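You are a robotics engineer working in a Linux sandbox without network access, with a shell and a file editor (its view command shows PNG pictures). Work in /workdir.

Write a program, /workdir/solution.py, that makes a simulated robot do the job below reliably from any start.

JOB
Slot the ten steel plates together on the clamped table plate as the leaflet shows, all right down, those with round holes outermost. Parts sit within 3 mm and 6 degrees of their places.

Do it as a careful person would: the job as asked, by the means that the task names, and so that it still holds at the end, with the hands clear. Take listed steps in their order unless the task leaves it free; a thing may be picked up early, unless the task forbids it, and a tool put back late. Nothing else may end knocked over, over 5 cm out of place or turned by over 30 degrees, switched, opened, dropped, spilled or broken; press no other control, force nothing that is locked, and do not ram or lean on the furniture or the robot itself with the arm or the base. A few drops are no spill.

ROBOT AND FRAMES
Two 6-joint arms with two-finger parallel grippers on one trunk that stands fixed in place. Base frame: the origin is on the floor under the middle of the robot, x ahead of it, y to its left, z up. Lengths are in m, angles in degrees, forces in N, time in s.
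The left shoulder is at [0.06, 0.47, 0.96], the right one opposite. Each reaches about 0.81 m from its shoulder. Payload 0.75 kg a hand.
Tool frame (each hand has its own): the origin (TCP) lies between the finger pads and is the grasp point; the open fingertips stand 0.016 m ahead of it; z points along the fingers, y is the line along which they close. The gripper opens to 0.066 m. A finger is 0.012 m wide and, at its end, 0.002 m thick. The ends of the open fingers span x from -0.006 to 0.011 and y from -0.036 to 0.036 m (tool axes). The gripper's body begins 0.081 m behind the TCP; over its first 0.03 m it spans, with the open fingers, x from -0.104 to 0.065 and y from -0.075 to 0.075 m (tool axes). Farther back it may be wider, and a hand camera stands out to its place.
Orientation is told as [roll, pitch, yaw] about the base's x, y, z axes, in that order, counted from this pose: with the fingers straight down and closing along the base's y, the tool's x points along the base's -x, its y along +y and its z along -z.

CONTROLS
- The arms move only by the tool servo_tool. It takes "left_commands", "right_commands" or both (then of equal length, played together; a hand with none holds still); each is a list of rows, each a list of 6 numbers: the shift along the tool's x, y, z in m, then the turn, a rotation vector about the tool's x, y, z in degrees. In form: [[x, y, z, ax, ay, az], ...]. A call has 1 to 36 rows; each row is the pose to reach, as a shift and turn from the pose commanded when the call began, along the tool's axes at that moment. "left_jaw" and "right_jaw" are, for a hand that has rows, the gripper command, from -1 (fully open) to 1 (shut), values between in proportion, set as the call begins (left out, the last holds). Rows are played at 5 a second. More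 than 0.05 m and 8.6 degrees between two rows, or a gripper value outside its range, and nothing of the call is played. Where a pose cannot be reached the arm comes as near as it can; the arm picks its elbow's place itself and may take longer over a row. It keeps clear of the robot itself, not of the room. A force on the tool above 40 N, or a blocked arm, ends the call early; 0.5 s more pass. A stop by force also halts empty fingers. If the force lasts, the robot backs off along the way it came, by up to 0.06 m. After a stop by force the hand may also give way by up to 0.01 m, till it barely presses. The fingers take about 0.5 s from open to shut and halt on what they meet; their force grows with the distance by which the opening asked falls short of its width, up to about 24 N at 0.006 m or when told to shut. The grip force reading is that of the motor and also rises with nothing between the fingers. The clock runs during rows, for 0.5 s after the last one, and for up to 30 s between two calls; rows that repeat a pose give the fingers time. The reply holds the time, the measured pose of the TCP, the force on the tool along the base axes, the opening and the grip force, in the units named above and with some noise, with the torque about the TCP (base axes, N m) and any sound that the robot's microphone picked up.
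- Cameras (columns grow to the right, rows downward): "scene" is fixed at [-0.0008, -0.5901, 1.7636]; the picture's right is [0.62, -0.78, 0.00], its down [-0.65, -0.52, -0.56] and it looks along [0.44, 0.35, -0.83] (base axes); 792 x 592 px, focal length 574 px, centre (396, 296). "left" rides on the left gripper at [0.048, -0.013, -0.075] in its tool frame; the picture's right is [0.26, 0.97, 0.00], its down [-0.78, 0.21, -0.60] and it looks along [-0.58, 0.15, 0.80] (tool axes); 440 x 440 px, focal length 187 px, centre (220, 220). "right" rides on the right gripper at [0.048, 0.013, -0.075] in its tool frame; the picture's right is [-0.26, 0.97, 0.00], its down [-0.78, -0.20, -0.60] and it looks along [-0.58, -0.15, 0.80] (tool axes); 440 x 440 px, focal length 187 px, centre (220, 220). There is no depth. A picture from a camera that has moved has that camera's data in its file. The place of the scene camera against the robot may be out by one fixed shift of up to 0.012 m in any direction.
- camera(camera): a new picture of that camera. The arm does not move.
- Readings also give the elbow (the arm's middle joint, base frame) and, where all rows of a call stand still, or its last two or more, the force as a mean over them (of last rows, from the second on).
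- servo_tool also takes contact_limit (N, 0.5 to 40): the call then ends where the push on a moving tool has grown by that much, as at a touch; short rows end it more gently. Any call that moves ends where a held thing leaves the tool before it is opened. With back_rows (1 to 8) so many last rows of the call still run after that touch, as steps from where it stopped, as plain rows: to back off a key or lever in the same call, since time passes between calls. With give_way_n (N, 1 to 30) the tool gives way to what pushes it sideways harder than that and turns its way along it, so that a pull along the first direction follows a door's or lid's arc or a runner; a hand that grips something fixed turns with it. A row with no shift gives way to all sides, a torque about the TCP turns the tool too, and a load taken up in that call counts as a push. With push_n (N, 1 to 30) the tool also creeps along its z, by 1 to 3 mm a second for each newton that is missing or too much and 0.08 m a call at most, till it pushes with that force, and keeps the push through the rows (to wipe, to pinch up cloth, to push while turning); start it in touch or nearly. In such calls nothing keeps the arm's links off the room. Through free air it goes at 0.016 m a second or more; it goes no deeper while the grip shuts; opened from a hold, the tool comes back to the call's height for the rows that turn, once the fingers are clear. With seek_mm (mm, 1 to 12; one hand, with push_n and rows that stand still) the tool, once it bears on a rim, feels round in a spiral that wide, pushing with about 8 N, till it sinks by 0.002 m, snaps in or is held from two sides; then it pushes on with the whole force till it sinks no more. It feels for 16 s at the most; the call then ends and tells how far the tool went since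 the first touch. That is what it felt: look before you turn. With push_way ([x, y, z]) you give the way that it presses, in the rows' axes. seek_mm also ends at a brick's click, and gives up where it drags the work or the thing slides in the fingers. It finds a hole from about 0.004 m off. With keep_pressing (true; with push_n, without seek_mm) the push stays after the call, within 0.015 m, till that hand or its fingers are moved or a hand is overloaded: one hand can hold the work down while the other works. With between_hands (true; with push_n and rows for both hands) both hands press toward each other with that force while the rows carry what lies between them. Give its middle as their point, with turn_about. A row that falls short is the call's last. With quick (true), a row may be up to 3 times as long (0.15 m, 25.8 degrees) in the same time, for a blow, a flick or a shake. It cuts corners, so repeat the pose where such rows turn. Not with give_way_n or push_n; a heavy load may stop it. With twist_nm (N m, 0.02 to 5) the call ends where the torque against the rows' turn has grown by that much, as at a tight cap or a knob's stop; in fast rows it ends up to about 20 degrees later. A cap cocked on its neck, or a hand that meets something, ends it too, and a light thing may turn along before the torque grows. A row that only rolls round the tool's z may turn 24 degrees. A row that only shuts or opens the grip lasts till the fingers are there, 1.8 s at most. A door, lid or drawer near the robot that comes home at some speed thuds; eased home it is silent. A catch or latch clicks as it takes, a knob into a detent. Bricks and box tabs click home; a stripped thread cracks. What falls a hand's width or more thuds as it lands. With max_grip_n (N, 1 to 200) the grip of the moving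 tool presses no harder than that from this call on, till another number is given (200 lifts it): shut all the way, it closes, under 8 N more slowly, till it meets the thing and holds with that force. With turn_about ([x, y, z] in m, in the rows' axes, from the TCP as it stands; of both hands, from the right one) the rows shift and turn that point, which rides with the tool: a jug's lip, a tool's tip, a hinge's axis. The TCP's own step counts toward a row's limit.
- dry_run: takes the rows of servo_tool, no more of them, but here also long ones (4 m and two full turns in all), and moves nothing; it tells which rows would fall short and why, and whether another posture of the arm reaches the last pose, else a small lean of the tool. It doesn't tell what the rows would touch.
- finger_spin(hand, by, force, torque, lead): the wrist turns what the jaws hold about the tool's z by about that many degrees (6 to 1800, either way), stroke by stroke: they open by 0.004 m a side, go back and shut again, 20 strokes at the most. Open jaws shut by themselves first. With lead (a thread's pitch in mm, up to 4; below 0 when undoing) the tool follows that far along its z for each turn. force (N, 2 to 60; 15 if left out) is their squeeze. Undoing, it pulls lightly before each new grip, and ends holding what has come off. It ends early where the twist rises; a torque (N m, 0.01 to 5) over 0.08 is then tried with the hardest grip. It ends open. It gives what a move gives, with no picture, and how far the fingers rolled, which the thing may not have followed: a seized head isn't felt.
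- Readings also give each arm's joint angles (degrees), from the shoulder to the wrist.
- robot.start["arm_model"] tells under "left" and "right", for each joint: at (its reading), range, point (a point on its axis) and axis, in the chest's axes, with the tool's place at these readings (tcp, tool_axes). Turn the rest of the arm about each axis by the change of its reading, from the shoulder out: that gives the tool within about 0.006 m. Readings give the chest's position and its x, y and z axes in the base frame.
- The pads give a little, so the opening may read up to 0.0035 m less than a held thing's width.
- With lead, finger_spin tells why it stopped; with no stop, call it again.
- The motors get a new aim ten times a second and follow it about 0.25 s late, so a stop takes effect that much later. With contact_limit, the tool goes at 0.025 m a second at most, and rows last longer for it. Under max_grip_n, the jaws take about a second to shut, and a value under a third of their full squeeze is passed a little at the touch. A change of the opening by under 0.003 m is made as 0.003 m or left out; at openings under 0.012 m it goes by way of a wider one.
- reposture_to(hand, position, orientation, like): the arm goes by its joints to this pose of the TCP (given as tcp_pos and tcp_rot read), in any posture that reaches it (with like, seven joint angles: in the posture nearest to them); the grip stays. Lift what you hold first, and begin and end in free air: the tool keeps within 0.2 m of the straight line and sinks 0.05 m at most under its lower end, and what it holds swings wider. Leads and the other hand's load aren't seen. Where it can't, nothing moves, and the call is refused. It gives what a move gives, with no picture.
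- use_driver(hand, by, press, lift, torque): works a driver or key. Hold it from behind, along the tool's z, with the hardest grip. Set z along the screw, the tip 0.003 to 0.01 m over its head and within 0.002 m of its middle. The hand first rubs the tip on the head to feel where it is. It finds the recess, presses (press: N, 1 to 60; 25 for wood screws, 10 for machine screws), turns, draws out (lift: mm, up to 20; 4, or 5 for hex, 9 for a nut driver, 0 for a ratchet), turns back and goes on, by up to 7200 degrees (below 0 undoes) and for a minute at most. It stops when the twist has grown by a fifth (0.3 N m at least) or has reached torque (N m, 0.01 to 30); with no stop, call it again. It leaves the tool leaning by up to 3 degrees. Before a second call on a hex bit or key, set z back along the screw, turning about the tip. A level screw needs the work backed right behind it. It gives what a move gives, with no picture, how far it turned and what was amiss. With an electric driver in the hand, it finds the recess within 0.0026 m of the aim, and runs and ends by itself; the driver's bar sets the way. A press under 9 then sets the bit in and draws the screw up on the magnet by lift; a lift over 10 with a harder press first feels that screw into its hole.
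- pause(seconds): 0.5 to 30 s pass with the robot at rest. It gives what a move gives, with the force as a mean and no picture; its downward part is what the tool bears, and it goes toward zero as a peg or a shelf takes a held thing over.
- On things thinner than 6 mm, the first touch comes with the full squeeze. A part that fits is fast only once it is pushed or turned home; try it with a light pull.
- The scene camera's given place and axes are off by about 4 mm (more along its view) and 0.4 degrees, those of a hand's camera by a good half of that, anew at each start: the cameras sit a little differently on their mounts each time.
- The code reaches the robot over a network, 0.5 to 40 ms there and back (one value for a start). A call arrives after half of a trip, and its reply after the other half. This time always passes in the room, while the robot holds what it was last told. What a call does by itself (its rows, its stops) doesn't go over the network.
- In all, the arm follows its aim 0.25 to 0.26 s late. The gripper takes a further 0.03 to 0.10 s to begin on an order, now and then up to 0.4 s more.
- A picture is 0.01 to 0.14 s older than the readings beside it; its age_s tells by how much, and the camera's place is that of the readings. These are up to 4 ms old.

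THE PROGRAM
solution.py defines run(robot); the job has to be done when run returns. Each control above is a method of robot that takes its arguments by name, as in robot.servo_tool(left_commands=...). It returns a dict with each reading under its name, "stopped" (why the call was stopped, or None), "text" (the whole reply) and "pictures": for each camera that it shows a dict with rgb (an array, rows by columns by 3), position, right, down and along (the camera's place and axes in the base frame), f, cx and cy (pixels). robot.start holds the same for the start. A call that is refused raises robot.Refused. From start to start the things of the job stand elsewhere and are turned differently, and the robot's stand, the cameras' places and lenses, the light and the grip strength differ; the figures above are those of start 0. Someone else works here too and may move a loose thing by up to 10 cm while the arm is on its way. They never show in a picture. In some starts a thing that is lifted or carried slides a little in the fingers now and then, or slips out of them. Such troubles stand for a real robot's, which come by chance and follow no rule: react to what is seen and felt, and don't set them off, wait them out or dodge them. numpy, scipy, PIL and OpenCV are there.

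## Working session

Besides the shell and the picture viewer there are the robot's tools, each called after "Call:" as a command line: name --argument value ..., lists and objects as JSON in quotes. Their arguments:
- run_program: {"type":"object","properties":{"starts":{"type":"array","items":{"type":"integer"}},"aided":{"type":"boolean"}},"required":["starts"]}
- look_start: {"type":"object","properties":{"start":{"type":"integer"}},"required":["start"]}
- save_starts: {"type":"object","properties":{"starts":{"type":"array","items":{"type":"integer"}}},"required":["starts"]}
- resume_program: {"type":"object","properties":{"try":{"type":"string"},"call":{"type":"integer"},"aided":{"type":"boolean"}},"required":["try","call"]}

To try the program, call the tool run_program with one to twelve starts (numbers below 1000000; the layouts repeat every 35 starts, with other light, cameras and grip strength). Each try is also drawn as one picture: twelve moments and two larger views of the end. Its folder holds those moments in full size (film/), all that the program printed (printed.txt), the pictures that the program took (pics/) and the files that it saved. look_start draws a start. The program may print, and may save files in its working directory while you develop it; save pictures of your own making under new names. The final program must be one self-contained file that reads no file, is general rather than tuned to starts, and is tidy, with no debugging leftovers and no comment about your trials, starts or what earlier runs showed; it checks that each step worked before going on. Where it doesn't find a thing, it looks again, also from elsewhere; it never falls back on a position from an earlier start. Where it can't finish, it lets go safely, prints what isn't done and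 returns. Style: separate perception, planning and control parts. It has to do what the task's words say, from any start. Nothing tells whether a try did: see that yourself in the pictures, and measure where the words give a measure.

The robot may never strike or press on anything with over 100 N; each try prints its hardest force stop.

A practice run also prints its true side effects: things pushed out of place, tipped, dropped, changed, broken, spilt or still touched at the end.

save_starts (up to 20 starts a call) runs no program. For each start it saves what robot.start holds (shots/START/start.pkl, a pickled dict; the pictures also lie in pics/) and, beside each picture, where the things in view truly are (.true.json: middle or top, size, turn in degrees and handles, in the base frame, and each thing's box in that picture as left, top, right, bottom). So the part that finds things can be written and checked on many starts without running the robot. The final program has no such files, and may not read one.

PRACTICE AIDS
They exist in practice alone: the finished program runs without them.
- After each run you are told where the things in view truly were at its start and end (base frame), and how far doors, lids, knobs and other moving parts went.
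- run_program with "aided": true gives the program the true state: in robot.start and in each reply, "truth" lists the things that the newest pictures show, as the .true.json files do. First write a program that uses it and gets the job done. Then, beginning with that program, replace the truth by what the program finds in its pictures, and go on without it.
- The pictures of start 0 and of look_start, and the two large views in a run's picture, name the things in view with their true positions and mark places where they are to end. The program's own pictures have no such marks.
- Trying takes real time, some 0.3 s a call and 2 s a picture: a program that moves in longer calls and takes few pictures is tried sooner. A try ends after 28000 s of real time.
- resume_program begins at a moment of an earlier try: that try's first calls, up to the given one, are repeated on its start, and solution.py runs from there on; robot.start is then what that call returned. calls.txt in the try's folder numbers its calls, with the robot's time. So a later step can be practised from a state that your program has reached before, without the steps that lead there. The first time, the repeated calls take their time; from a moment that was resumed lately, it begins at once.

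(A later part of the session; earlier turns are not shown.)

```bash
cd /workdir; cat > lay.py <<'E'
import pickle,json,os,numpy as np
for s in sorted(int(x) for x in os.listdir('shots')):
    d=pickle.load(open(f'shots/{s}/start.pkl','rb'))
    t=json.load(open(f'shots/{s}/pics/000_scene.true.json'))['things']
    p=d['pictures']['scene']
    print(s,'cam',p['position'],p['f'],p['rgb'].shape,'hand f',d['pictures']['left']['f'],d['pictures']['right']['f'],d['left_tcp_pos'],d['right_tcp_pos'],d['chest position'])
    L=sorted([x for x in t if 'long' in x['name']],key=lambda x:x['centre'][0])
    S=sorted([x for x in t if 'short' in x['name']],key=lambda x:-x['centre'][1])
    print('   L',[(x['name'].split()[1][0],x['centre'],x['yaw']) for x in L], L[0]['size'])
    print('   S',[(x['name'].split()[1][0],x['centre'],x['yaw']) for x in S], S[0]['size'])
    print('   O',[(x['name'],x['centre'],x['yaw']) for x in t if x not in L and x not in S])
E
python3 lay.py
```

```text
0 cam [-8.0000e-04 -5.9010e-01  1.7636e+00] 573.9 (592, 792, 3) hand f 186.9 186.9 [0.3316, 0.1251, 1.0118] [0.3056, -0.7386, 1.0404] [-0.0001, -0.0002, 0.9601]
   L [('p', [0.502, 0.31, 0.77], -90.0), ('h', [0.554, 0.31, 0.77], -90.0), ('h', [0.606, 0.31, 0.77], -90.0), ('p', [0.658, 0.31, 0.77], -90.0)] [0.27, 0.004, 0.056]
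   S [('p', [0.58, -0.185, 0.773], 0.0), ('p', [0.58, -0.231, 0.773], 0.0), ('h', [0.58, -0.277, 0.773], 0.0), ('p', [0.58, -0.323, 0.773], 0.0), ('h', [0.58, -0.369, 0.773], 0.0), ('p', [0.58, -0.415, 0.773], 0.0)] [0.17, 0.004, 0.05]
   O [('green tray', [0.6, -0.625, 0.757], -90.0)]
1 cam [0.0833 0.7507 1.9422] 761.2 (592, 792, 3) hand f 186.9 186.9 [0.3367, 0.1087, 1.0272] [0.3051, -0.7384, 1.0082] [0.0, -0.0001, 0.96]
   L [('p', [0.502, 0.31, 0.77], -90.0), ('h', [0.554, 0.31, 0.77], -90.0), ('h', [0.606, 0.31, 0.77], -90.0), ('p', [0.658, 0.31, 0.77], -90.0)] [0.27, 0.004, 0.056]
   S [('p', [0.58, -0.185, 0.773], 0.0), ('p', [0.58, -0.231, 0.773], 0.0), ('h', [0.58, -0.277, 0.773], 0.0), ('p', [0.58, -0.323, 0.773], 0.0), ('h', [0.58, -0.369, 0.773], 0.0), ('p', [0.58, -0.415, 0.773], 0.0)] [0.17, 0.004, 0.05]
   O [('green tray', [0.6, -0.625, 0.757], -90.0)]
2 cam [0.2774 0.1262 1.7906] 751.8 (592, 792, 3) hand f 186.9 186.9 [0.325, 0.1419, 1.0483] [0.4081, -0.2367, 1.0284] [0.0, 0.0, 0.9601]
   L [('p', [0.502, 0.31, 0.77], -90.0), ('h', [0.554, 0.31, 0.77], -90.0), ('h', [0.606, 0.31, 0.77], -90.0), ('p', [0.658, 0.31, 0.77], -90.0)] [0.27, 0.004, 0.056]
   S [('p', [0.58, -0.185, 0.773], 0.0), ('p', [0.58, -0.231, 0.773], 0.0), ('h', [0.58, -0.277, 0.773], 0.0), ('p', [0.58, -0.323, 0.773], 0.0), ('h', [0.58, -0.369, 0.773], 0.0), ('p', [0.58, -0.415, 0.773], 0.0)] [0.17, 0.004, 0.05]
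   O []
3 cam [0.2487 0.2625 1.9011] 813.3 (592, 792, 3) hand f 186.9 186.9 [0.3458, 0.6944, 1.0085] [0.3623, -0.209, 0.9837] [0.0002, -0.0002, 0.96]
   L [('p', [0.502, 0.31, 0.77], -90.0), ('h', [0.554, 0.31, 0.77], -90.0), ('h', [0.606, 0.31, 0.77], -90.0), ('p', [0.658, 0.31, 0.77], -90.0)] [0.27, 0.004, 0.056]
   S [('p', [0.58, -0.185, 0.773], 0.0), ('p', [0.58, -0.231, 0.773], 0.0), ('h', [0.58, -0.277, 0.773], 0.0), ('p', [0.58, -0.323, 0.773], 0.0), ('h', [0.58, -0.369, 0.773], 0.0), ('p', [0.58, -0.415, 0.773], 0.0)] [0.17, 0.004, 0.05]
   O [('red tray', [0.48, 0.67, 0.752], -90.0), ('burnt insulator', [0.43, 0.93, 0.746], -90.0)]
4 cam [ 0.0704 -0.7188  1.8522] 813.3 (592, 792, 3) hand f 186.9 186.9 [0.3323, 0.1236, 1.0526] [0.3721, -0.1912, 1.0167] [-0.0001, 0.0, 0.96]
   L [('p', [0.502, 0.31, 0.77], -90.0), ('h', [0.554, 0.31, 0.77], -90.0), ('h', [0.606, 0.31, 0.77], -90.0), ('p', [0.658, 0.31, 0.77], -90.0)] [0.27, 0.004, 0.056]
   S [('p', [0.58, -0.185, 0.773], 0.0), ('p', [0.58, -0.231, 0.773], 0.0), ('h', [0.58, -0.277, 0.773], 0.0), ('p', [0.58, -0.323, 0.773], 0.0), ('h', [0.58, -0.369, 0.773], 0.0), ('p', [0.58, -0.415, 0.773], 0.0)] [0.17, 0.004, 0.05]
   O []
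5 cam [ 0.106  -0.0811  1.9161] 813.3 (592, 792, 3) hand f 186.9 186.9 [0.2766, 0.0869, 1.0775] [0.3059, -0.7391, 1.0386] [0.0001, -0.0001, 0.9601]
   L [('p', [0.502, 0.31, 0.77], -90.0), ('h', [0.554, 0.31, 0.77], -90.0), ('h', [0.606, 0.31, 0.77], -90.0), ('p', [0.658, 0.31, 0.77], -90.0)] [0.27, 0.004, 0.056]
   S [('p', [0.58, -0.185, 0.773], 0.0), ('p', [0.58, -0.231, 0.773], 0.0), ('h', [0.58, -0.277, 0.773], 0.0), ('p', [0.58, -0.323, 0.773], 0.0), ('h', [0.58, -0.369, 0.773], 0.0), ('p', [0.58, -0.415, 0.773], 0.0)] [0.17, 0.004, 0.05]
   O [('green tray', [0.6, -0.625, 0.757], -90.0)]
6 cam [ 0.2259 -0.7248  1.7736] 737.4 (592, 792, 3) hand f 186.9 186.9 [0.3405, 0.0986, 1.0229] [0.3039, -0.7377, 0.9784] [0.0002, 0.0, 0.96]
   L [('p', [0.502, 0.31, 0.77], -90.0), ('h', [0.554, 0.31, 0.77], -90.0), ('h', [0.606, 0.31, 0.77], -90.0), ('p', [0.658, 0.31, 0.77], -90.0)] [0.27, 0.004, 0.056]
   S [('p', [0.58, -0.185, 0.773], 0.0), ('p', [0.58, -0.231, 0.773], 0.0), ('h', [0.58, -0.277, 0.773], 0.0), ('p', [0.58, -0.323, 0.773], 0.0), ('h', [0.58, -0.369, 0.773], 0.0), ('p', [0.58, -0.415, 0.773], 0.0)] [0.17, 0.004, 0.05]
   O [('green tray', [0.6, -0.625, 0.757], -90.0)]
7 cam [ 0.2272 -0.1687  1.7845] 722.6 (592, 792, 3) hand f 186.9 186.9 [0.2803, 0.0742, 1.073] [0.3084, -0.1753, 1.085] [-0.0001, -0.0001, 0.9599]
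   L [('p', [0.502, 0.31, 0.77], -90.0), ('h', [0.554, 0.31, 0.77], -90.0), ('h', [0.606, 0.31, 0.77], -90.0), ('p', [0.658, 0.31, 0.77], -90.0)] [0.27, 0.004, 0.056]
   S [('p', [0.58, -0.185, 0.773], 0.0), ('p', [0.58, -0.231, 0.773], 0.0), ('h', [0.58, -0.277, 0.773], 0.0), ('p', [0.58, -0.323, 0.773], 0.0), ('h', [0.58, -0.369, 0.773], 0.0), ('p', [0.58, -0.415, 0.773], 0.0)] [0.17, 0.004, 0.05]
   O []
8 cam [ 0.3141 -0.666   1.5016] 583.2 (592, 792, 3) hand f 186.9 186.9 [0.3364, 0.1119, 1.0516] [0.3185, -0.1556, 1.0328] [-0.0001, 0.0001, 0.96]
   L [('p', [0.502, 0.31, 0.77], -90.0), ('h', [0.554, 0.31, 0.77], -90.0), ('h', [0.606, 0.31, 0.77], -90.0), ('p', [0.658, 0.31, 0.77], -90.0)] [0.27, 0.004, 0.056]
   S [('p', [0.58, -0.185, 0.773], 0.0), ('p', [0.58, -0.231, 0.773], 0.0), ('h', [0.58, -0.277, 0.773], 0.0), ('p', [0.58, -0.323, 0.773], 0.0), ('h', [0.58, -0.369, 0.773], 0.0), ('p', [0.58, -0.415, 0.773], 0.0)] [0.17, 0.004, 0.05]
   O []
9 cam [0.2191 0.0281 1.9359] 813.3 (592, 792, 3) hand f 186.9 186.9 [0.2807, 0.072, 1.059] [0.3043, -0.7378, 0.9818] [0.0, 0.0001, 0.9601]
   L [('p', [0.502, 0.31, 0.77], -90.0), ('h', [0.554, 0.31, 0.77], -90.0), ('h', [0.606, 0.31, 0.77], -90.0), ('p', [0.658, 0.31, 0.77], -90.0)] [0.27, 0.004, 0.056]
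   S [('p', [0.58, -0.185, 0.773], 0.0), ('p', [0.58, -0.231, 0.773], 0.0), ('h', [0.58, -0.277, 0.773], 0.0), ('p', [0.58, -0.323, 0.773], 0.0), ('h', [0.58, -0.369, 0.773], 0.0), ('p', [0.58, -0.415, 0.773], 0.0)] [0.17, 0.004, 0.05]
   O [('green tray', [0.6, -0.625, 0.757], -90.0)]
10 cam [0.2165 0.0364 1.9363] 813.3 (592, 792, 3) hand f 186.9 186.9 [0.3403, 0.0981, 1.0326] [0.3046, -0.7378, 1.0024] [-0.0001, -0.0001, 0.96]
   L [('p', [0.502, 0.31, 0.77], -90.0), ('h', [0.554, 0.31, 0.77], -90.0), ('h', [0.606, 0.31, 0.77], -90.0), ('p', [0.658, 0.31, 0.77], -90.0)] [0.27, 0.004, 0.056]
   S [('p', [0.58, -0.185, 0.773], 0.0), ('p', [0.58, -0.231, 0.773], 0.0), ('h', [0.58, -0.277, 0.773], 0.0), ('p', [0.58, -0.323, 0.773], 0.0), ('h', [0.58, -0.369, 0.773], 0.0), ('p', [0.58, -0.415, 0.773], 0.0)] [0.17, 0.004, 0.05]
   O [('green tray', [0.6, -0.625, 0.757], -90.0)]
11 cam [0.2526 0.2138 1.7587] 738.5 (592, 792, 3) hand f 186.9 186.9 [0.3421, 0.0944, 1.0358] [0.4157, -0.2714, 1.0182] [0.0, 0.0001, 0.96]
   L [('p', [0.502, 0.31, 0.77], -90.0), ('h', [0.554, 0.31, 0.77], -90.0), ('h', [0.606, 0.31, 0.77], -90.0), ('p', [0.658, 0.31, 0.77], -90.0)] [0.27, 0.004, 0.056]
   S [('p', [0.58, -0.185, 0.773], 0.0), ('p', [0.58, -0.231, 0.773], 0.0), ('h', [0.58, -0.277, 0.773], 0.0), ('p', [0.58, -0.323, 0.773], 0.0), ('h', [0.58, -0.369, 0.773], 0.0), ('p', [0.58, -0.415, 0.773], 0.0)] [0.17, 0.004, 0.05]
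   O []
12 cam [0.2834 0.0668 1.812 ] 786.5 (592, 792, 3) hand f 186.9 186.9 [0.2821, 0.0683, 1.0645] [0.3706, -0.1942, 1.027] [0.0, -0.0001, 0.9599]
   L [('p', [0.502, 0.31, 0.77], -90.0), ('h', [0.554, 0.31, 0.77], -90.0), ('h', [0.606, 0.31, 0.77], -90.0), ('p', [0.658, 0.31, 0.77], -90.0)] [0.27, 0.004, 0.056]
   S [('p', [0.58, -0.185, 0.773], 0.0), ('p', [0.58, -0.231, 0.773], 0.0), ('h', [0.58, -0.277, 0.773], 0.0), ('p', [0.58, -0.323, 0.773], 0.0), ('h', [0.58, -0.369, 0.773], 0.0), ('p', [0.58, -0.415, 0.773], 0.0)] [0.17, 0.004, 0.05]
   O []
13 cam [0.2572 0.084  1.7916] 739.4 (592, 792, 3) hand f 186.9 186.9 [0.3423, 0.0908, 1.0447] [0.3605, -0.2127, 1.0155] [-0.0001, -0.0, 0.96]
   L [('p', [0.502, 0.31, 0.77], -90.0), ('h', [0.554, 0.31, 0.77], -90.0), ('h', [0.606, 0.31, 0.77], -90.0), ('p', [0.658, 0.31, 0.77], -90.0)] [0.27, 0.004, 0.056]
   S [('p', [0.58, -0.185, 0.773], 0.0), ('p', [0.58, -0.231, 0.773], 0.0), ('h', [0.58, -0.277, 0.773], 0.0), ('p', [0.58, -0.323, 0.773], 0.0), ('h', [0.58, -0.369, 0.773], 0.0), ('p', [0.58, -0.415, 0.773], 0.0)] [0.17, 0.004, 0.05]
   O []
14 cam [ 0.1456 -0.2211  2.0978] 813.3 (592, 792, 3) hand f 186.9 186.9 [0.3352, 0.116, 1.0289] [0.3647, -0.2059, 1.0405] [-0.0002, -0.0, 0.9598]
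   L [('p', [0.502, 0.31, 0.77], -90.0), ('h', [0.554, 0.31, 0.77], -90.0), ('h', [0.606, 0.31, 0.77], -90.0), ('p', [0.658, 0.31, 0.77], -90.0)] [0.27, 0.004, 0.056]
   S [('p', [0.58, -0.185, 0.773], 0.0), ('p', [0.58, -0.231, 0.773], 0.0), ('h', [0.58, -0.277, 0.773], 0.0), ('p', [0.58, -0.323, 0.773], 0.0), ('h', [0.58, -0.369, 0.773], 0.0), ('p', [0.58, -0.415, 0.773], 0.0)] [0.17, 0.004, 0.05]
   O []
15 cam [ 0.2329 -0.0306  1.7823] 761.7 (592, 792, 3) hand f 186.9 186.9 [0.3323, 0.1234, 1.0026] [0.3495, -0.23, 1.0693] [-0.0, -0.0001, 0.9601]
   L [('p', [0.502, 0.31, 0.77], -90.0), ('h', [0.554, 0.31, 0.77], -90.0), ('h', [0.606, 0.31, 0.77], -90.0), ('p', [0.658, 0.31, 0.77], -90.0)] [0.27, 0.004, 0.056]
   S [('p', [0.58, -0.185, 0.773], 0.0), ('p', [0.58, -0.231, 0.773], 0.0), ('h', [0.58, -0.277, 0.773], 0.0), ('p', [0.58, -0.323, 0.773], 0.0), ('h', [0.58, -0.369, 0.773], 0.0), ('p', [0.58, -0.415, 0.773], 0.0)] [0.17, 0.004, 0.05]
   O []
16 cam [ 0.0265 -0.471   2.2226] 813.3 (592, 792, 3) hand f 186.9 186.9 [0.2813, 0.0711, 1.048] [0.3055, -0.7387, 1.0306] [0.0001, 0.0002, 0.96]
   L [('p', [0.502, 0.31, 0.77], -90.0), ('h', [0.554, 0.31, 0.77], -90.0), ('h', [0.606, 0.31, 0.77], -90.0), ('p', [0.658, 0.31, 0.77], -90.0)] [0.27, 0.004, 0.056]
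   S [('p', [0.58, -0.185, 0.773], 0.0), ('p', [0.58, -0.231, 0.773], 0.0), ('h', [0.58, -0.277, 0.773], 0.0), ('p', [0.58, -0.323, 0.773], 0.0), ('h', [0.58, -0.369, 0.773], 0.0), ('p', [0.58, -0.415, 0.773], 0.0)] [0.17, 0.004, 0.05]
   O [('green tray', [0.6, -0.625, 0.757], -90.0)]
17 cam [ 0.2288 -0.4645  1.9089] 740.7 (592, 792, 3) hand f 186.9 186.9 [0.3386, 0.1037, 1.017] [0.306, -0.7387, 1.0372] [-0.0002, 0.0002, 0.9598]
   L [('p', [0.502, 0.31, 0.77], -90.0), ('h', [0.554, 0.31, 0.77], -90.0), ('h', [0.606, 0.31, 0.77], -90.0), ('p', [0.658, 0.31, 0.77], -90.0)] [0.27, 0.004, 0.056]
   S [('p', [0.58, -0.185, 0.773], 0.0), ('p', [0.58, -0.231, 0.773], 0.0), ('h', [0.58, -0.277, 0.773], 0.0), ('p', [0.58, -0.323, 0.773], 0.0), ('h', [0.58, -0.369, 0.773], 0.0), ('p', [0.58, -0.415, 0.773], 0.0)] [0.17, 0.004, 0.05]
   O [('green tray', [0.6, -0.625, 0.757], -90.0)]
18 cam [0.2778 0.2133 1.7884] 737.5 (592, 792, 3) hand f 186.9 186.9 [0.2807, 0.0755, 1.0772] [0.4219, -0.2611, 1.0324] [0.0001, 0.0001, 0.9601]
   L [('p', [0.502, 0.31, 0.77], -90.0), ('h', [0.554, 0.31, 0.77], -90.0), ('h', [0.606, 0.31, 0.77], -90.0), ('p', [0.658, 0.31, 0.77], -90.0)] [0.27, 0.004, 0.056]
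   S [('p', [0.58, -0.185, 0.773], 0.0), ('p', [0.58, -0.231, 0.773], 0.0), ('h', [0.58, -0.277, 0.773], 0.0), ('p', [0.58, -0.323, 0.773], 0.0), ('h', [0.58, -0.369, 0.773], 0.0), ('p', [0.58, -0.415, 0.773], 0.0)] [0.17, 0.004, 0.05]
   O []
19 cam [ 0.1825 -0.5312  1.5678] 639.5 (592, 792, 3) hand f 186.9 186.9 [0.3304, 0.1284, 1.05] [0.3632, -0.2074, 1.0186] [-0.0, -0.0, 0.96]
   L [('p', [0.502, 0.31, 0.77], -90.0), ('h', [0.554, 0.31, 0.77], -90.0), ('h', [0.606, 0.31, 0.77], -90.0), ('p', [0.658, 0.31, 0.77], -90.0)] [0.27, 0.004, 0.056]
   S [('p', [0.58, -0.185, 0.773], 0.0), ('p', [0.58, -0.231, 0.773], 0.0), ('h', [0.58, -0.277, 0.773], 0.0), ('p', [0.58, -0.323, 0.773], 0.0), ('h', [0.58, -0.369, 0.773], 0.0), ('p', [0.58, -0.415, 0.773], 0.0)] [0.17, 0.004, 0.05]
   O []
20 cam [ 0.2888 -0.0038  1.7994] 761.8 (592, 792, 3) hand f 186.9 186.9 [0.3944, 0.1394, 0.9772] [0.404, -0.2343, 1.0028] [-0.0, -0.0001, 0.96]
   L [('p', [0.502, 0.31, 0.77], -90.0), ('h', [0.554, 0.31, 0.77], -90.0), ('h', [0.606, 0.31, 0.77], -90.0), ('p', [0.658, 0.31, 0.77], -90.0)] [0.27, 0.004, 0.056]
   S [('p', [0.58, -0.185, 0.773], 0.0), ('p', [0.58, -0.231, 0.773], 0.0), ('h', [0.58, -0.277, 0.773], 0.0), ('p', [0.58, -0.323, 0.773], 0.0), ('h', [0.58, -0.369, 0.773], 0.0), ('p', [0.58, -0.415, 0.773], 0.0)] [0.17, 0.004, 0.05]
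   O []
21 cam [0.2833 0.0094 1.809 ] 771.1 (592, 792, 3) hand f 186.9 186.9 [0.3448, 0.0801, 0.9828] [0.3101, -0.1728, 1.0542] [0.0, -0.0001, 0.9601]
   L [('p', [0.502, 0.31, 0.77], -90.0), ('h', [0.554, 0.31, 0.77], -90.0), ('h', [0.606, 0.31, 0.77], -90.0), ('p', [0.658, 0.31, 0.77], -90.0)] [0.27, 0.004, 0.056]
   S [('p', [0.58, -0.185, 0.773], 0.0), ('p', [0.58, -0.231, 0.773], 0.0), ('h', [0.58, -0.277, 0.773], 0.0), ('p', [0.58, -0.323, 0.773], 0.0), ('h', [0.58, -0.369, 0.773], 0.0), ('p', [0.58, -0.415, 0.773], 0.0)] [0.17, 0.004, 0.05]
   O []
22 cam [0.2423 0.2279 1.7609] 746.7 (592, 792, 3) hand f 186.9 186.9 [0.3344, 0.1174, 1.0176] [0.3784, -0.2474, 1.027] [-0.0001, -0.0001, 0.96]
   L [('p', [0.502, 0.31, 0.77], -90.0), ('h', [0.554, 0.31, 0.77], -90.0), ('h', [0.606, 0.31, 0.77], -90.0), ('p', [0.658, 0.31, 0.77], -90.0)] [0.27, 0.004, 0.056]
   S [('p', [0.58, -0.185, 0.773], 0.0), ('p', [0.58, -0.231, 0.773], 0.0), ('h', [0.58, -0.277, 0.773], 0.0), ('p', [0.58, -0.323, 0.773], 0.0), ('h', [0.58, -0.369, 0.773], 0.0), ('p', [0.58, -0.415, 0.773], 0.0)] [0.17, 0.004, 0.05]
   O []
23 cam [0.2749 0.1411 1.7938] 737.4 (592, 792, 3) hand f 186.9 186.9 [0.3311, 0.126, 1.0269] [0.3598, -0.2126, 1.0214] [-0.0, -0.0, 0.96]
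   L [('p', [0.502, 0.31, 0.77], -90.0), ('h', [0.554, 0.31, 0.77], -90.0), ('h', [0.606, 0.31, 0.77], -90.0), ('p', [0.658, 0.31, 0.77], -90.0)] [0.27, 0.004, 0.056]
   S [('p', [0.58, -0.185, 0.773], 0.0), ('p', [0.58, -0.231, 0.773], 0.0), ('h', [0.58, -0.277, 0.773], 0.0), ('p', [0.58, -0.323, 0.773], 0.0), ('h', [0.58, -0.369, 0.773], 0.0), ('p', [0.58, -0.415, 0.773], 0.0)] [0.17, 0.004, 0.05]
   O []
24 cam [ 0.0995 -0.0766  1.9175] 813.3 (592, 792, 3) hand f 186.9 186.9 [0.3338, 0.12, 1.0161] [0.3058, -0.7395, 1.0531] [-0.0, -0.0, 0.9601]
   L [('p', [0.502, 0.31, 0.77], -90.0), ('h', [0.554, 0.31, 0.77], -90.0), ('h', [0.606, 0.31, 0.77], -90.0), ('p', [0.658, 0.31, 0.77], -90.0)] [0.27, 0.004, 0.056]
   S [('p', [0.58, -0.185, 0.773], 0.0), ('p', [0.58, -0.231, 0.773], 0.0), ('h', [0.58, -0.277, 0.773], 0.0), ('p', [0.58, -0.323, 0.773], 0.0), ('h', [0.58, -0.369, 0.773], 0.0), ('p', [0.58, -0.415, 0.773], 0.0)] [0.17, 0.004, 0.05]
   O [('green tray', [0.6, -0.625, 0.757], -90.0)]
25 cam [ 0.0969 -0.868   1.5938] 539.2 (592, 792, 3) hand f 186.9 186.9 [0.3295, 0.1298, 1.0] [0.3047, -0.7376, 0.9836] [0.0001, 0.0001, 0.9601]
   L [('p', [0.502, 0.31, 0.77], -90.0), ('h', [0.554, 0.31, 0.77], -90.0), ('h', [0.606, 0.31, 0.77], -90.0), ('p', [0.658, 0.31, 0.77], -90.0)] [0.27, 0.004, 0.056]
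   S [('p', [0.58, -0.185, 0.773], 0.0), ('p', [0.58, -0.231, 0.773], 0.0), ('h', [0.58, -0.277, 0.773], 0.0), ('p', [0.58, -0.323, 0.773], 0.0), ('h', [0.58, -0.369, 0.773], 0.0), ('p', [0.58, -0.415, 0.773], 0.0)] [0.17, 0.004, 0.05]
   O [('green tray', [0.6, -0.625, 0.757], -90.0)]
26 cam [0.0722 0.8954 1.9871] 740.7 (592, 792, 3) hand f 186.9 186.9 [0.3463, 0.6936, 1.0098] [0.322, -0.1476, 1.0414] [-0.0001, 0.0001, 0.96]
   L [('p', [0.502, 0.31, 0.77], -90.0), ('h', [0.554, 0.31, 0.77], -90.0), ('h', [0.606, 0.31, 0.77], -90.0), ('p', [0.658, 0.31, 0.77], -90.0)] [0.27, 0.004, 0.056]
   S [('p', [0.58, -0.185, 0.773], 0.0), ('p', [0.58, -0.231, 0.773], 0.0), ('h', [0.58, -0.277, 0.773], 0.0), ('p', [0.58, -0.323, 0.773], 0.0), ('h', [0.58, -0.369, 0.773], 0.0), ('p', [0.58, -0.415, 0.773], 0.0)] [0.17, 0.004, 0.05]
   O [('copper contact tip', [0.45, 0.82, 0.927], -90.0), ('silver nozzle', [0.45, 0.82, 0.897], -90.0), ('red tray', [0.48, 0.67, 0.752], -90.0), ('burnt insulator', [0.43, 0.93, 0.746], -90.0)]
27 cam [ 0.2517 -0.0652  1.9496] 813.3 (592, 792, 3) hand f 186.9 186.9 [0.3395, 0.101, 1.004] [0.3041, -0.7371, 0.9667] [0.0002, -0.0, 0.96]
   L [('p', [0.502, 0.31, 0.77], -90.0), ('h', [0.554, 0.31, 0.77], -90.0), ('h', [0.606, 0.31, 0.77], -90.0), ('p', [0.658, 0.31, 0.77], -90.0)] [0.27, 0.004, 0.056]
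   S [('p', [0.58, -0.185, 0.773], 0.0), ('p', [0.58, -0.231, 0.773], 0.0), ('h', [0.58, -0.277, 0.773], 0.0), ('p', [0.58, -0.323, 0.773], 0.0), ('h', [0.58, -0.369, 0.773], 0.0), ('p', [0.58, -0.415, 0.773], 0.0)] [0.17, 0.004, 0.05]
   O [('green tray', [0.6, -0.625, 0.757], -90.0)]
28 cam [ 0.1382 -0.7787  1.7161] 790.4 (592, 792, 3) hand f 186.9 186.9 [0.2713, 0.1019, 1.0685] [0.3056, -0.7383, 1.0372] [0.0001, 0.0, 0.96]
   L [('p', [0.502, 0.31, 0.77], -90.0), ('h', [0.554, 0.31, 0.77], -90.0), ('h', [0.606, 0.31, 0.77], -90.0), ('p', [0.658, 0.31, 0.77], -90.0)] [0.27, 0.004, 0.056]
   S [('p', [0.58, -0.185, 0.773], 0.0), ('p', [0.58, -0.231, 0.773], 0.0), ('h', [0.58, -0.277, 0.773], 0.0), ('p', [0.58, -0.323, 0.773], 0.0), ('h', [0.58, -0.369, 0.773], 0.0), ('p', [0.58, -0.415, 0.773], 0.0)] [0.17, 0.004, 0.05]
   O [('green tray', [0.6, -0.625, 0.757], -90.0)]
29 cam [0.2596 0.205  1.7721] 754.0 (592, 792, 3) hand f 186.9 186.9 [0.3337, 0.1197, 1.0544] [0.4059, -0.2694, 1.0353] [0.0001, -0.0001, 0.9599]
   L [('p', [0.502, 0.31, 0.77], -90.0), ('h', [0.554, 0.31, 0.77], -90.0), ('h', [0.606, 0.31, 0.77], -90.0), ('p', [0.658, 0.31, 0.77], -90.0)] [0.27, 0.004, 0.056]
   S [('p', [0.58, -0.185, 0.773], 0.0), ('p', [0.58, -0.231, 0.773], 0.0), ('h', [0.58, -0.277, 0.773], 0.0), ('p', [0.58, -0.323, 0.773], 0.0), ('h', [0.58, -0.369, 0.773], 0.0), ('p', [0.58, -0.415, 0.773], 0.0)] [0.17, 0.004, 0.05]
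   O []
30 cam [ 0.2389 -0.1979  1.7726] 680.1 (592, 792, 3) hand f 186.9 186.9 [0.2834, 0.0639, 1.0544] [0.3196, -0.1534, 1.0314] [0.0001, -0.0001, 0.9601]
   L [('p', [0.502, 0.31, 0.77], -90.0), ('h', [0.554, 0.31, 0.77], -90.0), ('h', [0.606, 0.31, 0.77], -90.0), ('p', [0.658, 0.31, 0.77], -90.0)] [0.27, 0.004, 0.056]
   S [('p', [0.58, -0.185, 0.773], 0.0), ('p', [0.58, -0.231, 0.773], 0.0), ('h', [0.58, -0.277, 0.773], 0.0), ('p', [0.58, -0.323, 0.773], 0.0), ('h', [0.58, -0.369, 0.773], 0.0), ('p', [0.58, -0.415, 0.773], 0.0)] [0.17, 0.004, 0.05]
   O []
31 cam [0.0881 0.3029 2.0966] 813.3 (592, 792, 3) hand f 186.9 186.9 [0.2799, 0.0783, 1.074] [0.4044, -0.266, 1.0087] [0.0001, -0.0002, 0.9599]
   L [('p', [0.502, 0.31, 0.77], -90.0), ('h', [0.554, 0.31, 0.77], -90.0), ('h', [0.606, 0.31, 0.77], -90.0), ('p', [0.658, 0.31, 0.77], -90.0)] [0.27, 0.004, 0.056]
   S [('p', [0.58, -0.185, 0.773], 0.0), ('p', [0.58, -0.231, 0.773], 0.0), ('h', [0.58, -0.277, 0.773], 0.0), ('p', [0.58, -0.323, 0.773], 0.0), ('h', [0.58, -0.369, 0.773], 0.0), ('p', [0.58, -0.415, 0.773], 0.0)] [0.17, 0.004, 0.05]
   O []
32 cam [ 0.2033 -0.3506  1.9212] 813.3 (592, 792, 3) hand f 186.9 186.9 [0.3876, 0.1567, 0.955] [0.3047, -0.7382, 1.002] [-0.0, 0.0001, 0.96]
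   L [('p', [0.502, 0.31, 0.77], -90.0), ('h', [0.554, 0.31, 0.77], -90.0), ('h', [0.606, 0.31, 0.77], -90.0), ('p', [0.658, 0.31, 0.77], -90.0)] [0.27, 0.004, 0.056]
   S [('p', [0.58, -0.185, 0.773], 0.0), ('p', [0.58, -0.231, 0.773], 0.0), ('h', [0.58, -0.277, 0.773], 0.0), ('p', [0.58, -0.323, 0.773], 0.0), ('h', [0.58, -0.369, 0.773], 0.0), ('p', [0.58, -0.415, 0.773], 0.0)] [0.17, 0.004, 0.05]
   O [('green tray', [0.6, -0.625, 0.757], -90.0)]
33 cam [0.2952 0.2201 1.7795] 701.4 (592, 792, 3) hand f 186.9 186.9 [0.3348, 0.1168, 1.0251] [0.3752, -0.1855, 1.0207] [0.0, 0.0001, 0.9599]
   L [('p', [0.502, 0.31, 0.77], -90.0), ('h', [0.554, 0.31, 0.77], -90.0), ('h', [0.606, 0.31, 0.77], -90.0), ('p', [0.658, 0.31, 0.77], -90.0)] [0.27, 0.004, 0.056]
   S [('p', [0.58, -0.185, 0.773], 0.0), ('p', [0.58, -0.231, 0.773], 0.0), ('h', [0.58, -0.277, 0.773], 0.0), ('p', [0.58, -0.323, 0.773], 0.0), ('h', [0.58, -0.369, 0.773], 0.0), ('p', [0.58, -0.415, 0.773], 0.0)] [0.17, 0.004, 0.05]
   O []
34 cam [0.2313 0.1739 1.7789] 742.3 (592, 792, 3) hand f 186.9 186.9 [0.3394, 0.1022, 1.0447] [0.3894, -0.2257, 1.0294] [-0.0001, -0.0001, 0.96]
   L [('p', [0.502, 0.31, 0.77], -90.0), ('h', [0.554, 0.31, 0.77], -90.0), ('h', [0.606, 0.31, 0.77], -90.0), ('p', [0.658, 0.31, 0.77], -90.0)] [0.27, 0.004, 0.056]
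   S [('p', [0.58, -0.185, 0.773], 0.0), ('p', [0.58, -0.231, 0.773], 0.0), ('h', [0.58, -0.277, 0.773], 0.0), ('p', [0.58, -0.323, 0.773], 0.0), ('h', [0.58, -0.369, 0.773], 0.0), ('p', [0.58, -0.415, 0.773], 0.0)] [0.17, 0.004, 0.05]
   O []
35 cam [2.5000e-01 1.6000e-03 1.7958e+00] 767.3 (592, 792, 3) hand f 186.9 186.9 [0.3355, 0.1152, 1.0395] [0.3556, -0.2189, 1.0089] [-0.0001, 0.0002, 0.9599]
   L [('p', [0.502, 0.31, 0.77], -90.0), ('h', [0.554, 0.31, 0.77], -90.0), ('h', [0.606, 0.31, 0.77], -90.0), ('p', [0.658, 0.31, 0.77], -90.0)] [0.27, 0.004, 0.056]
   S [('p', [0.58, -0.185, 0.773], 0.0), ('p', [0.58, -0.231, 0.773], 0.0), ('h', [0.58, -0.277, 0.773], 0.0), ('p', [0.58, -0.323, 0.773], 0.0), ('h', [0.58, -0.369, 0.773], 0.0), ('p', [0.58, -0.415, 0.773], 0.0)] [0.17, 0.004, 0.05]
   O []
36 cam [0.2518 0.1298 1.7914] 777.5 (592, 792, 3) hand f 186.9 186.9 [0.2821, 0.0646, 1.0451] [0.3174, -0.1572, 1.0595] [-0.0, -0.0, 0.9601]
   L [('p', [0.502, 0.31, 0.77], -90.0), ('h', [0.554, 0.31, 0.77], -90.0), ('h', [0.606, 0.31, 0.77], -90.0), ('p', [0.658, 0.31, 0.77], -90.0)] [0.27, 0.004, 0.056]
   S [('p', [0.58, -0.185, 0.773], 0.0), ('p', [0.58, -0.231, 0.773], 0.0), ('h', [0.58, -0.277, 0.773], 0.0), ('p', [0.58, -0.323, 0.773], 0.0), ('h', [0.58, -0.369, 0.773], 0.0), ('p', [0.58, -0.415, 0.773], 0.0)] [0.17, 0.004, 0.05]
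   O []
70 cam [0.2272 0.17   1.9063] 813.3 (592, 792, 3) hand f 186.9 186.9 [0.3348, 0.1164, 1.0196] [0.3049, -0.7375, 0.9997] [0.0001, 0.0, 0.96]
   L [('p', [0.502, 0.31, 0.77], -90.0), ('h', [0.554, 0.31, 0.77], -90.0), ('h', [0.606, 0.31, 0.77], -90.0), ('p', [0.658, 0.31, 0.77], -90.0)] [0.27, 0.004, 0.056]
   S [('p', [0.58, -0.185, 0.773], 0.0), ('p', [0.58, -0.231, 0.773], 0.0), ('h', [0.58, -0.277, 0.773], 0.0), ('p', [0.58, -0.323, 0.773], 0.0), ('h', [0.58, -0.369, 0.773], 0.0), ('p', [0.58, -0.415, 0.773], 0.0)] [0.17, 0.004, 0.05]
   O [('green tray', [0.6, -0.625, 0.757], -90.0)]
```

```bash
cd /workdir; mkdir -p v; python3 -c "
from PIL import Image
im=Image.open('shots/2/pics/000_scene.png'); im.resize((1584,1184),Image.LANCZOS).save('v/a.png')
im=Image.open('shots/19/pics/000_scene.png'); im.resize((1584,1184),Image.LANCZOS).save('v/b.png')
"
```

```text
(no output)
```

View /workdir/v/a.png

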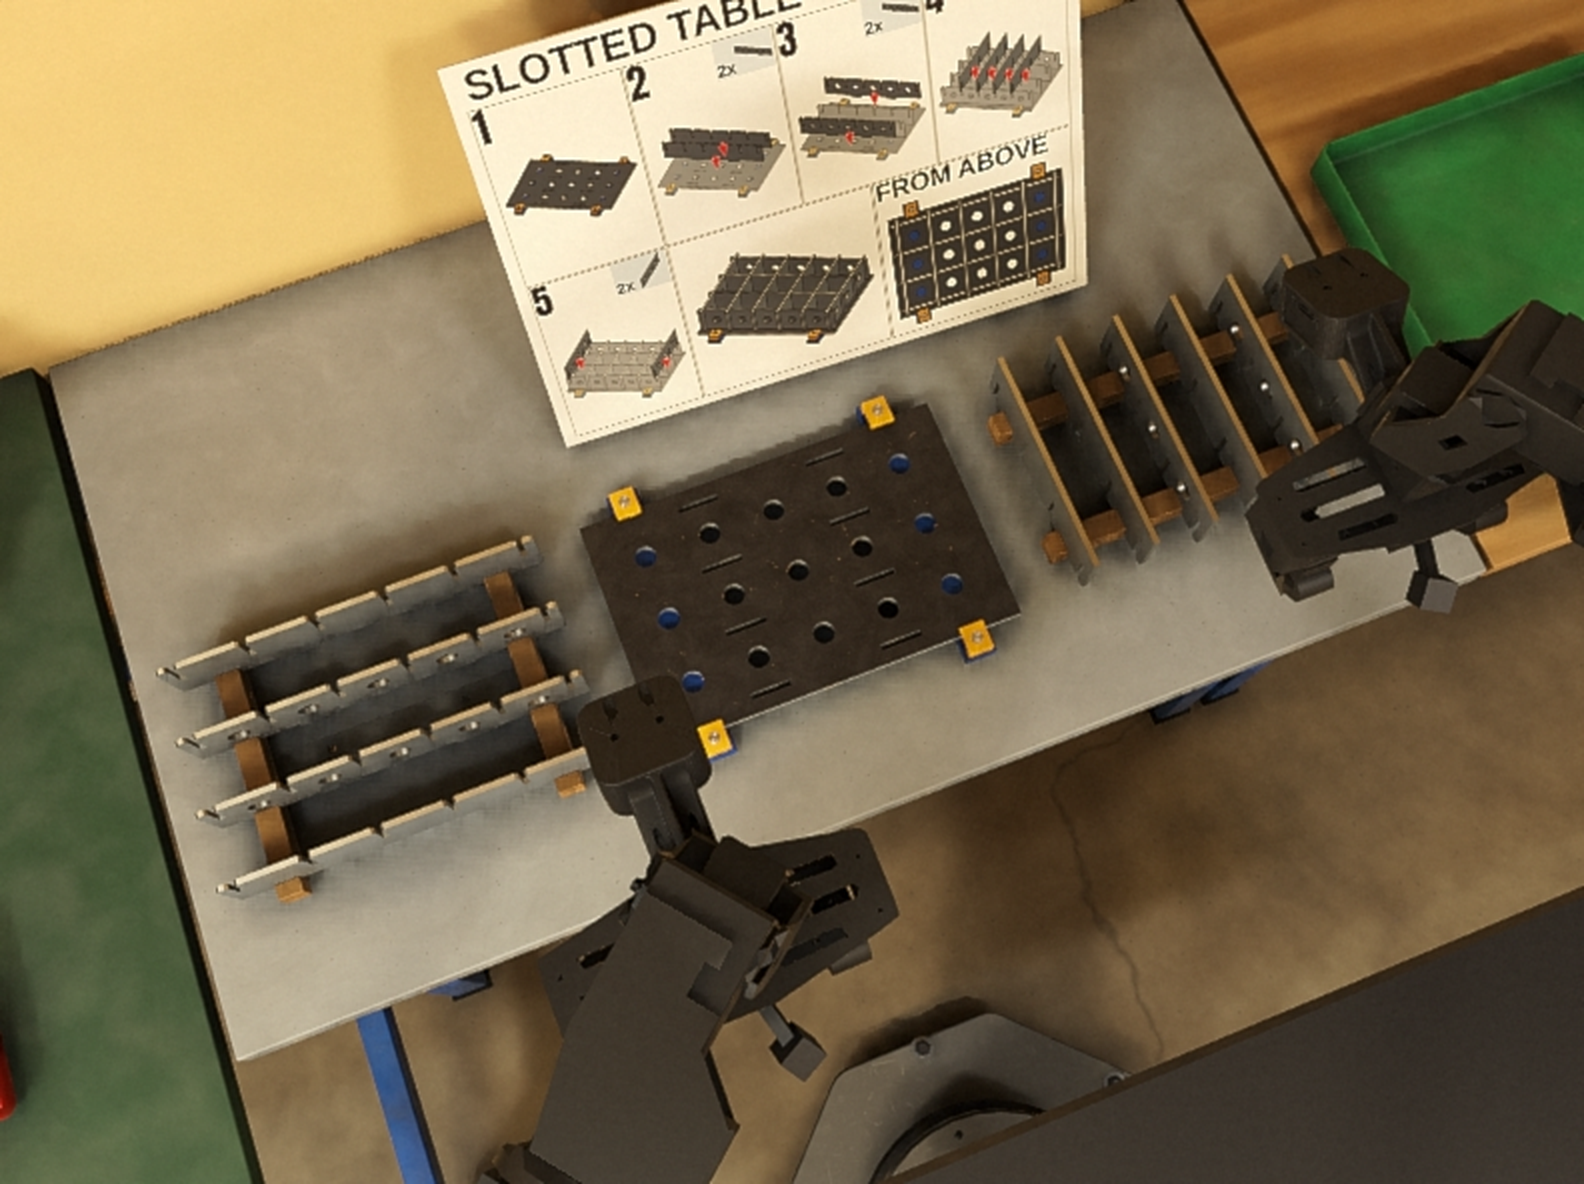

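View /workdir/v/b.png

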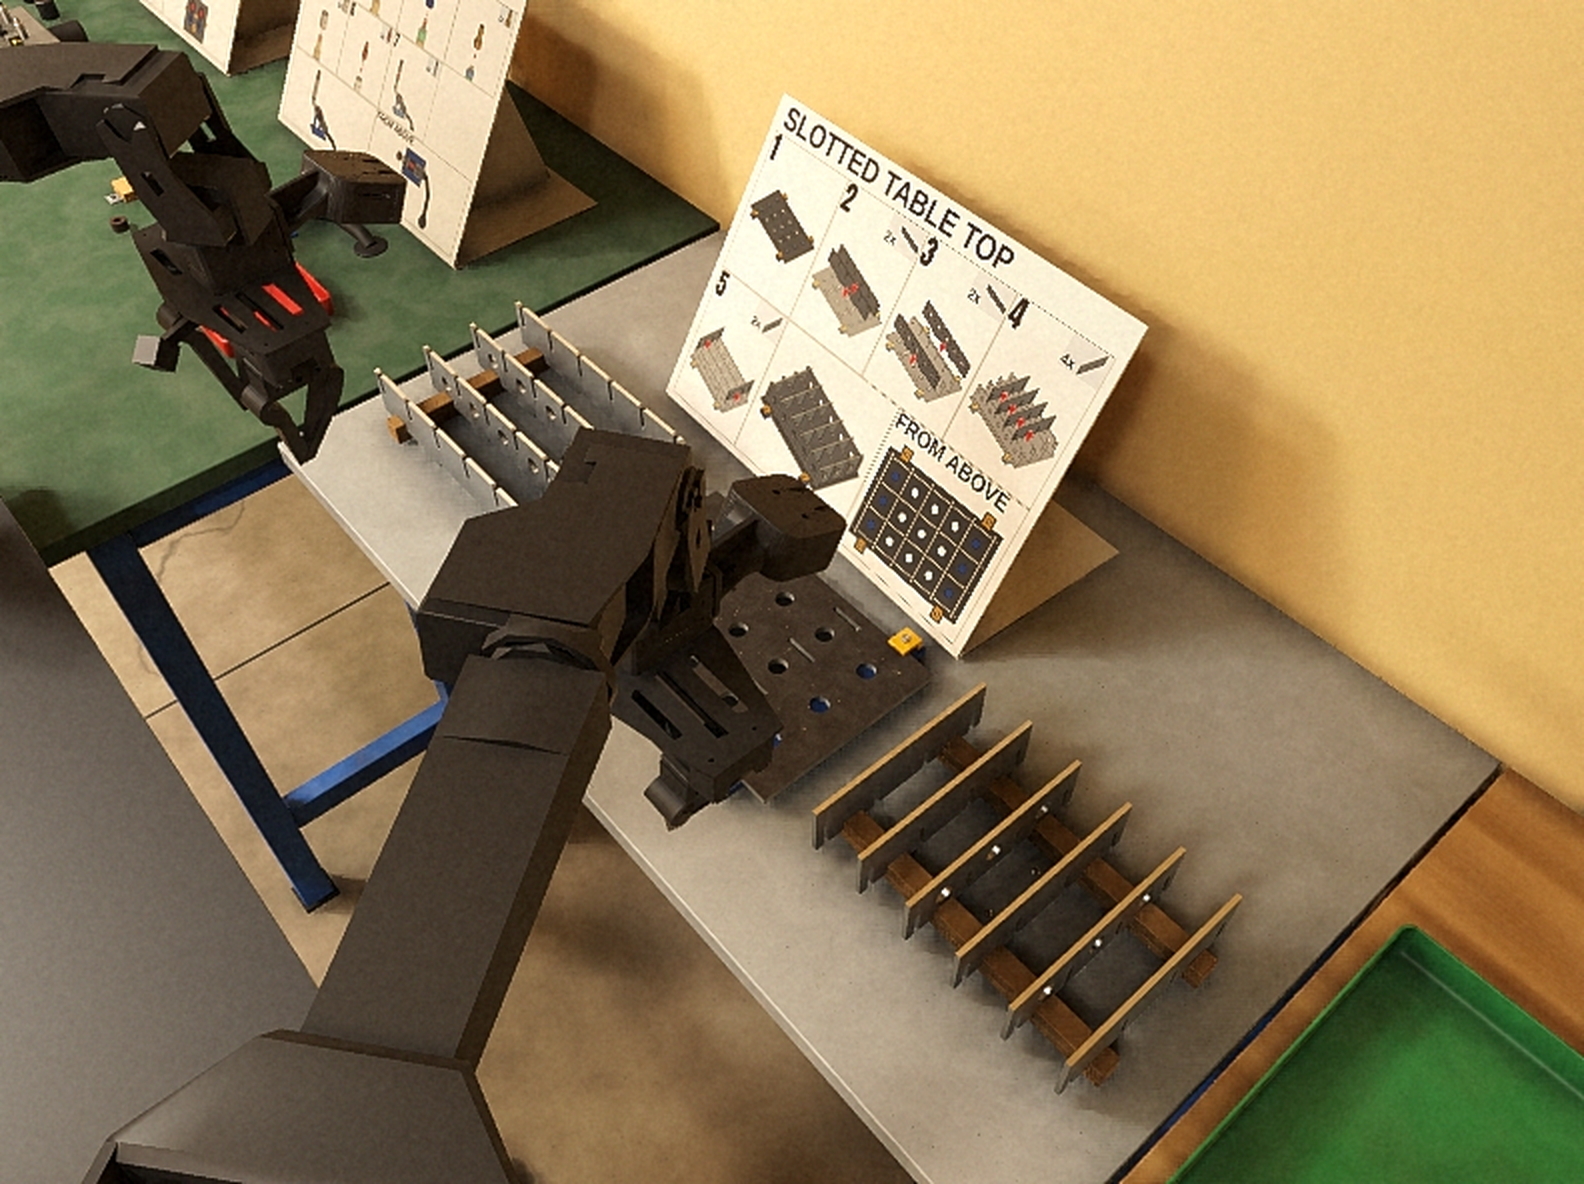

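```bash
cd /workdir; cat > util.py <<'E'
import pickle,json,os,numpy as np,cv2
def load(s): return pickle.load(open(f'/workdir/shots/{s}/start.pkl','rb'))
def ray(p,u,v): return np.array(p['along'])+np.array(p['right'])*(u-p['cx'])/p['f']+np.array(p['down'])*(v-p['cy'])/p['f']
def hit(p,u,v,z):
    r=ray(p,u,v); o=np.array(p['position']); return o+r*(z-o[2])/r[2]
def proj(p,X):
    d=np.asarray(X,float)-np.array(p['position']); z=d@np.array(p['along'])
    return np.stack([p['cx']+p['f']*(d@np.array(p['right']))/z,p['cy']+p['f']*(d@np.array(p['down']))/z],-1)
def ortho(p,z,x0,x1,y0,y1,res):
    xs=np.arange(x1,x0,-res); ys=np.arange(y1,y0,-res)
    X,Y=np.meshgrid(xs,ys,indexing='ij')
    uv=proj(p,np.stack([X,Y,np.full_like(X,z)],-1)).astype(np.float32)-0.5
    return cv2.remap(p['rgb'],uv[...,0],uv[...,1],cv2.INTER_CUBIC)
E
python3 -c "
from util import *
from PIL import Image
p=load(2)['pictures']['scene']
for z in (0.74,0.76,0.77):
  print(z,[hit(p,u/2,v/2,z).round(3).tolist() for u,v in [(581,530),(928,404),(1020,613),(797,569)]])
ims=[ortho(load(s)['pictures']['scene'],0.766,0.4,0.8,-0.5,0.5,0.001) for s in (2,1,0,9,20,33)]
Image.fromarray(np.vstack([np.hstack(ims[i:i+2]) for i in (0,2,4)])).save('v/a.png')
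"
```

```text
0.74 [[0.671, 0.139, 0.74], [0.671, -0.138, 0.74], [0.495, -0.137, 0.74], [0.585, 0.002, 0.74]]
0.76 [[0.664, 0.139, 0.76], [0.664, -0.133, 0.76], [0.491, -0.132, 0.76], [0.579, 0.004, 0.76]]
0.77 [[0.66, 0.139, 0.77], [0.66, -0.131, 0.77], [0.489, -0.129, 0.77], [0.576, 0.005, 0.77]]
```

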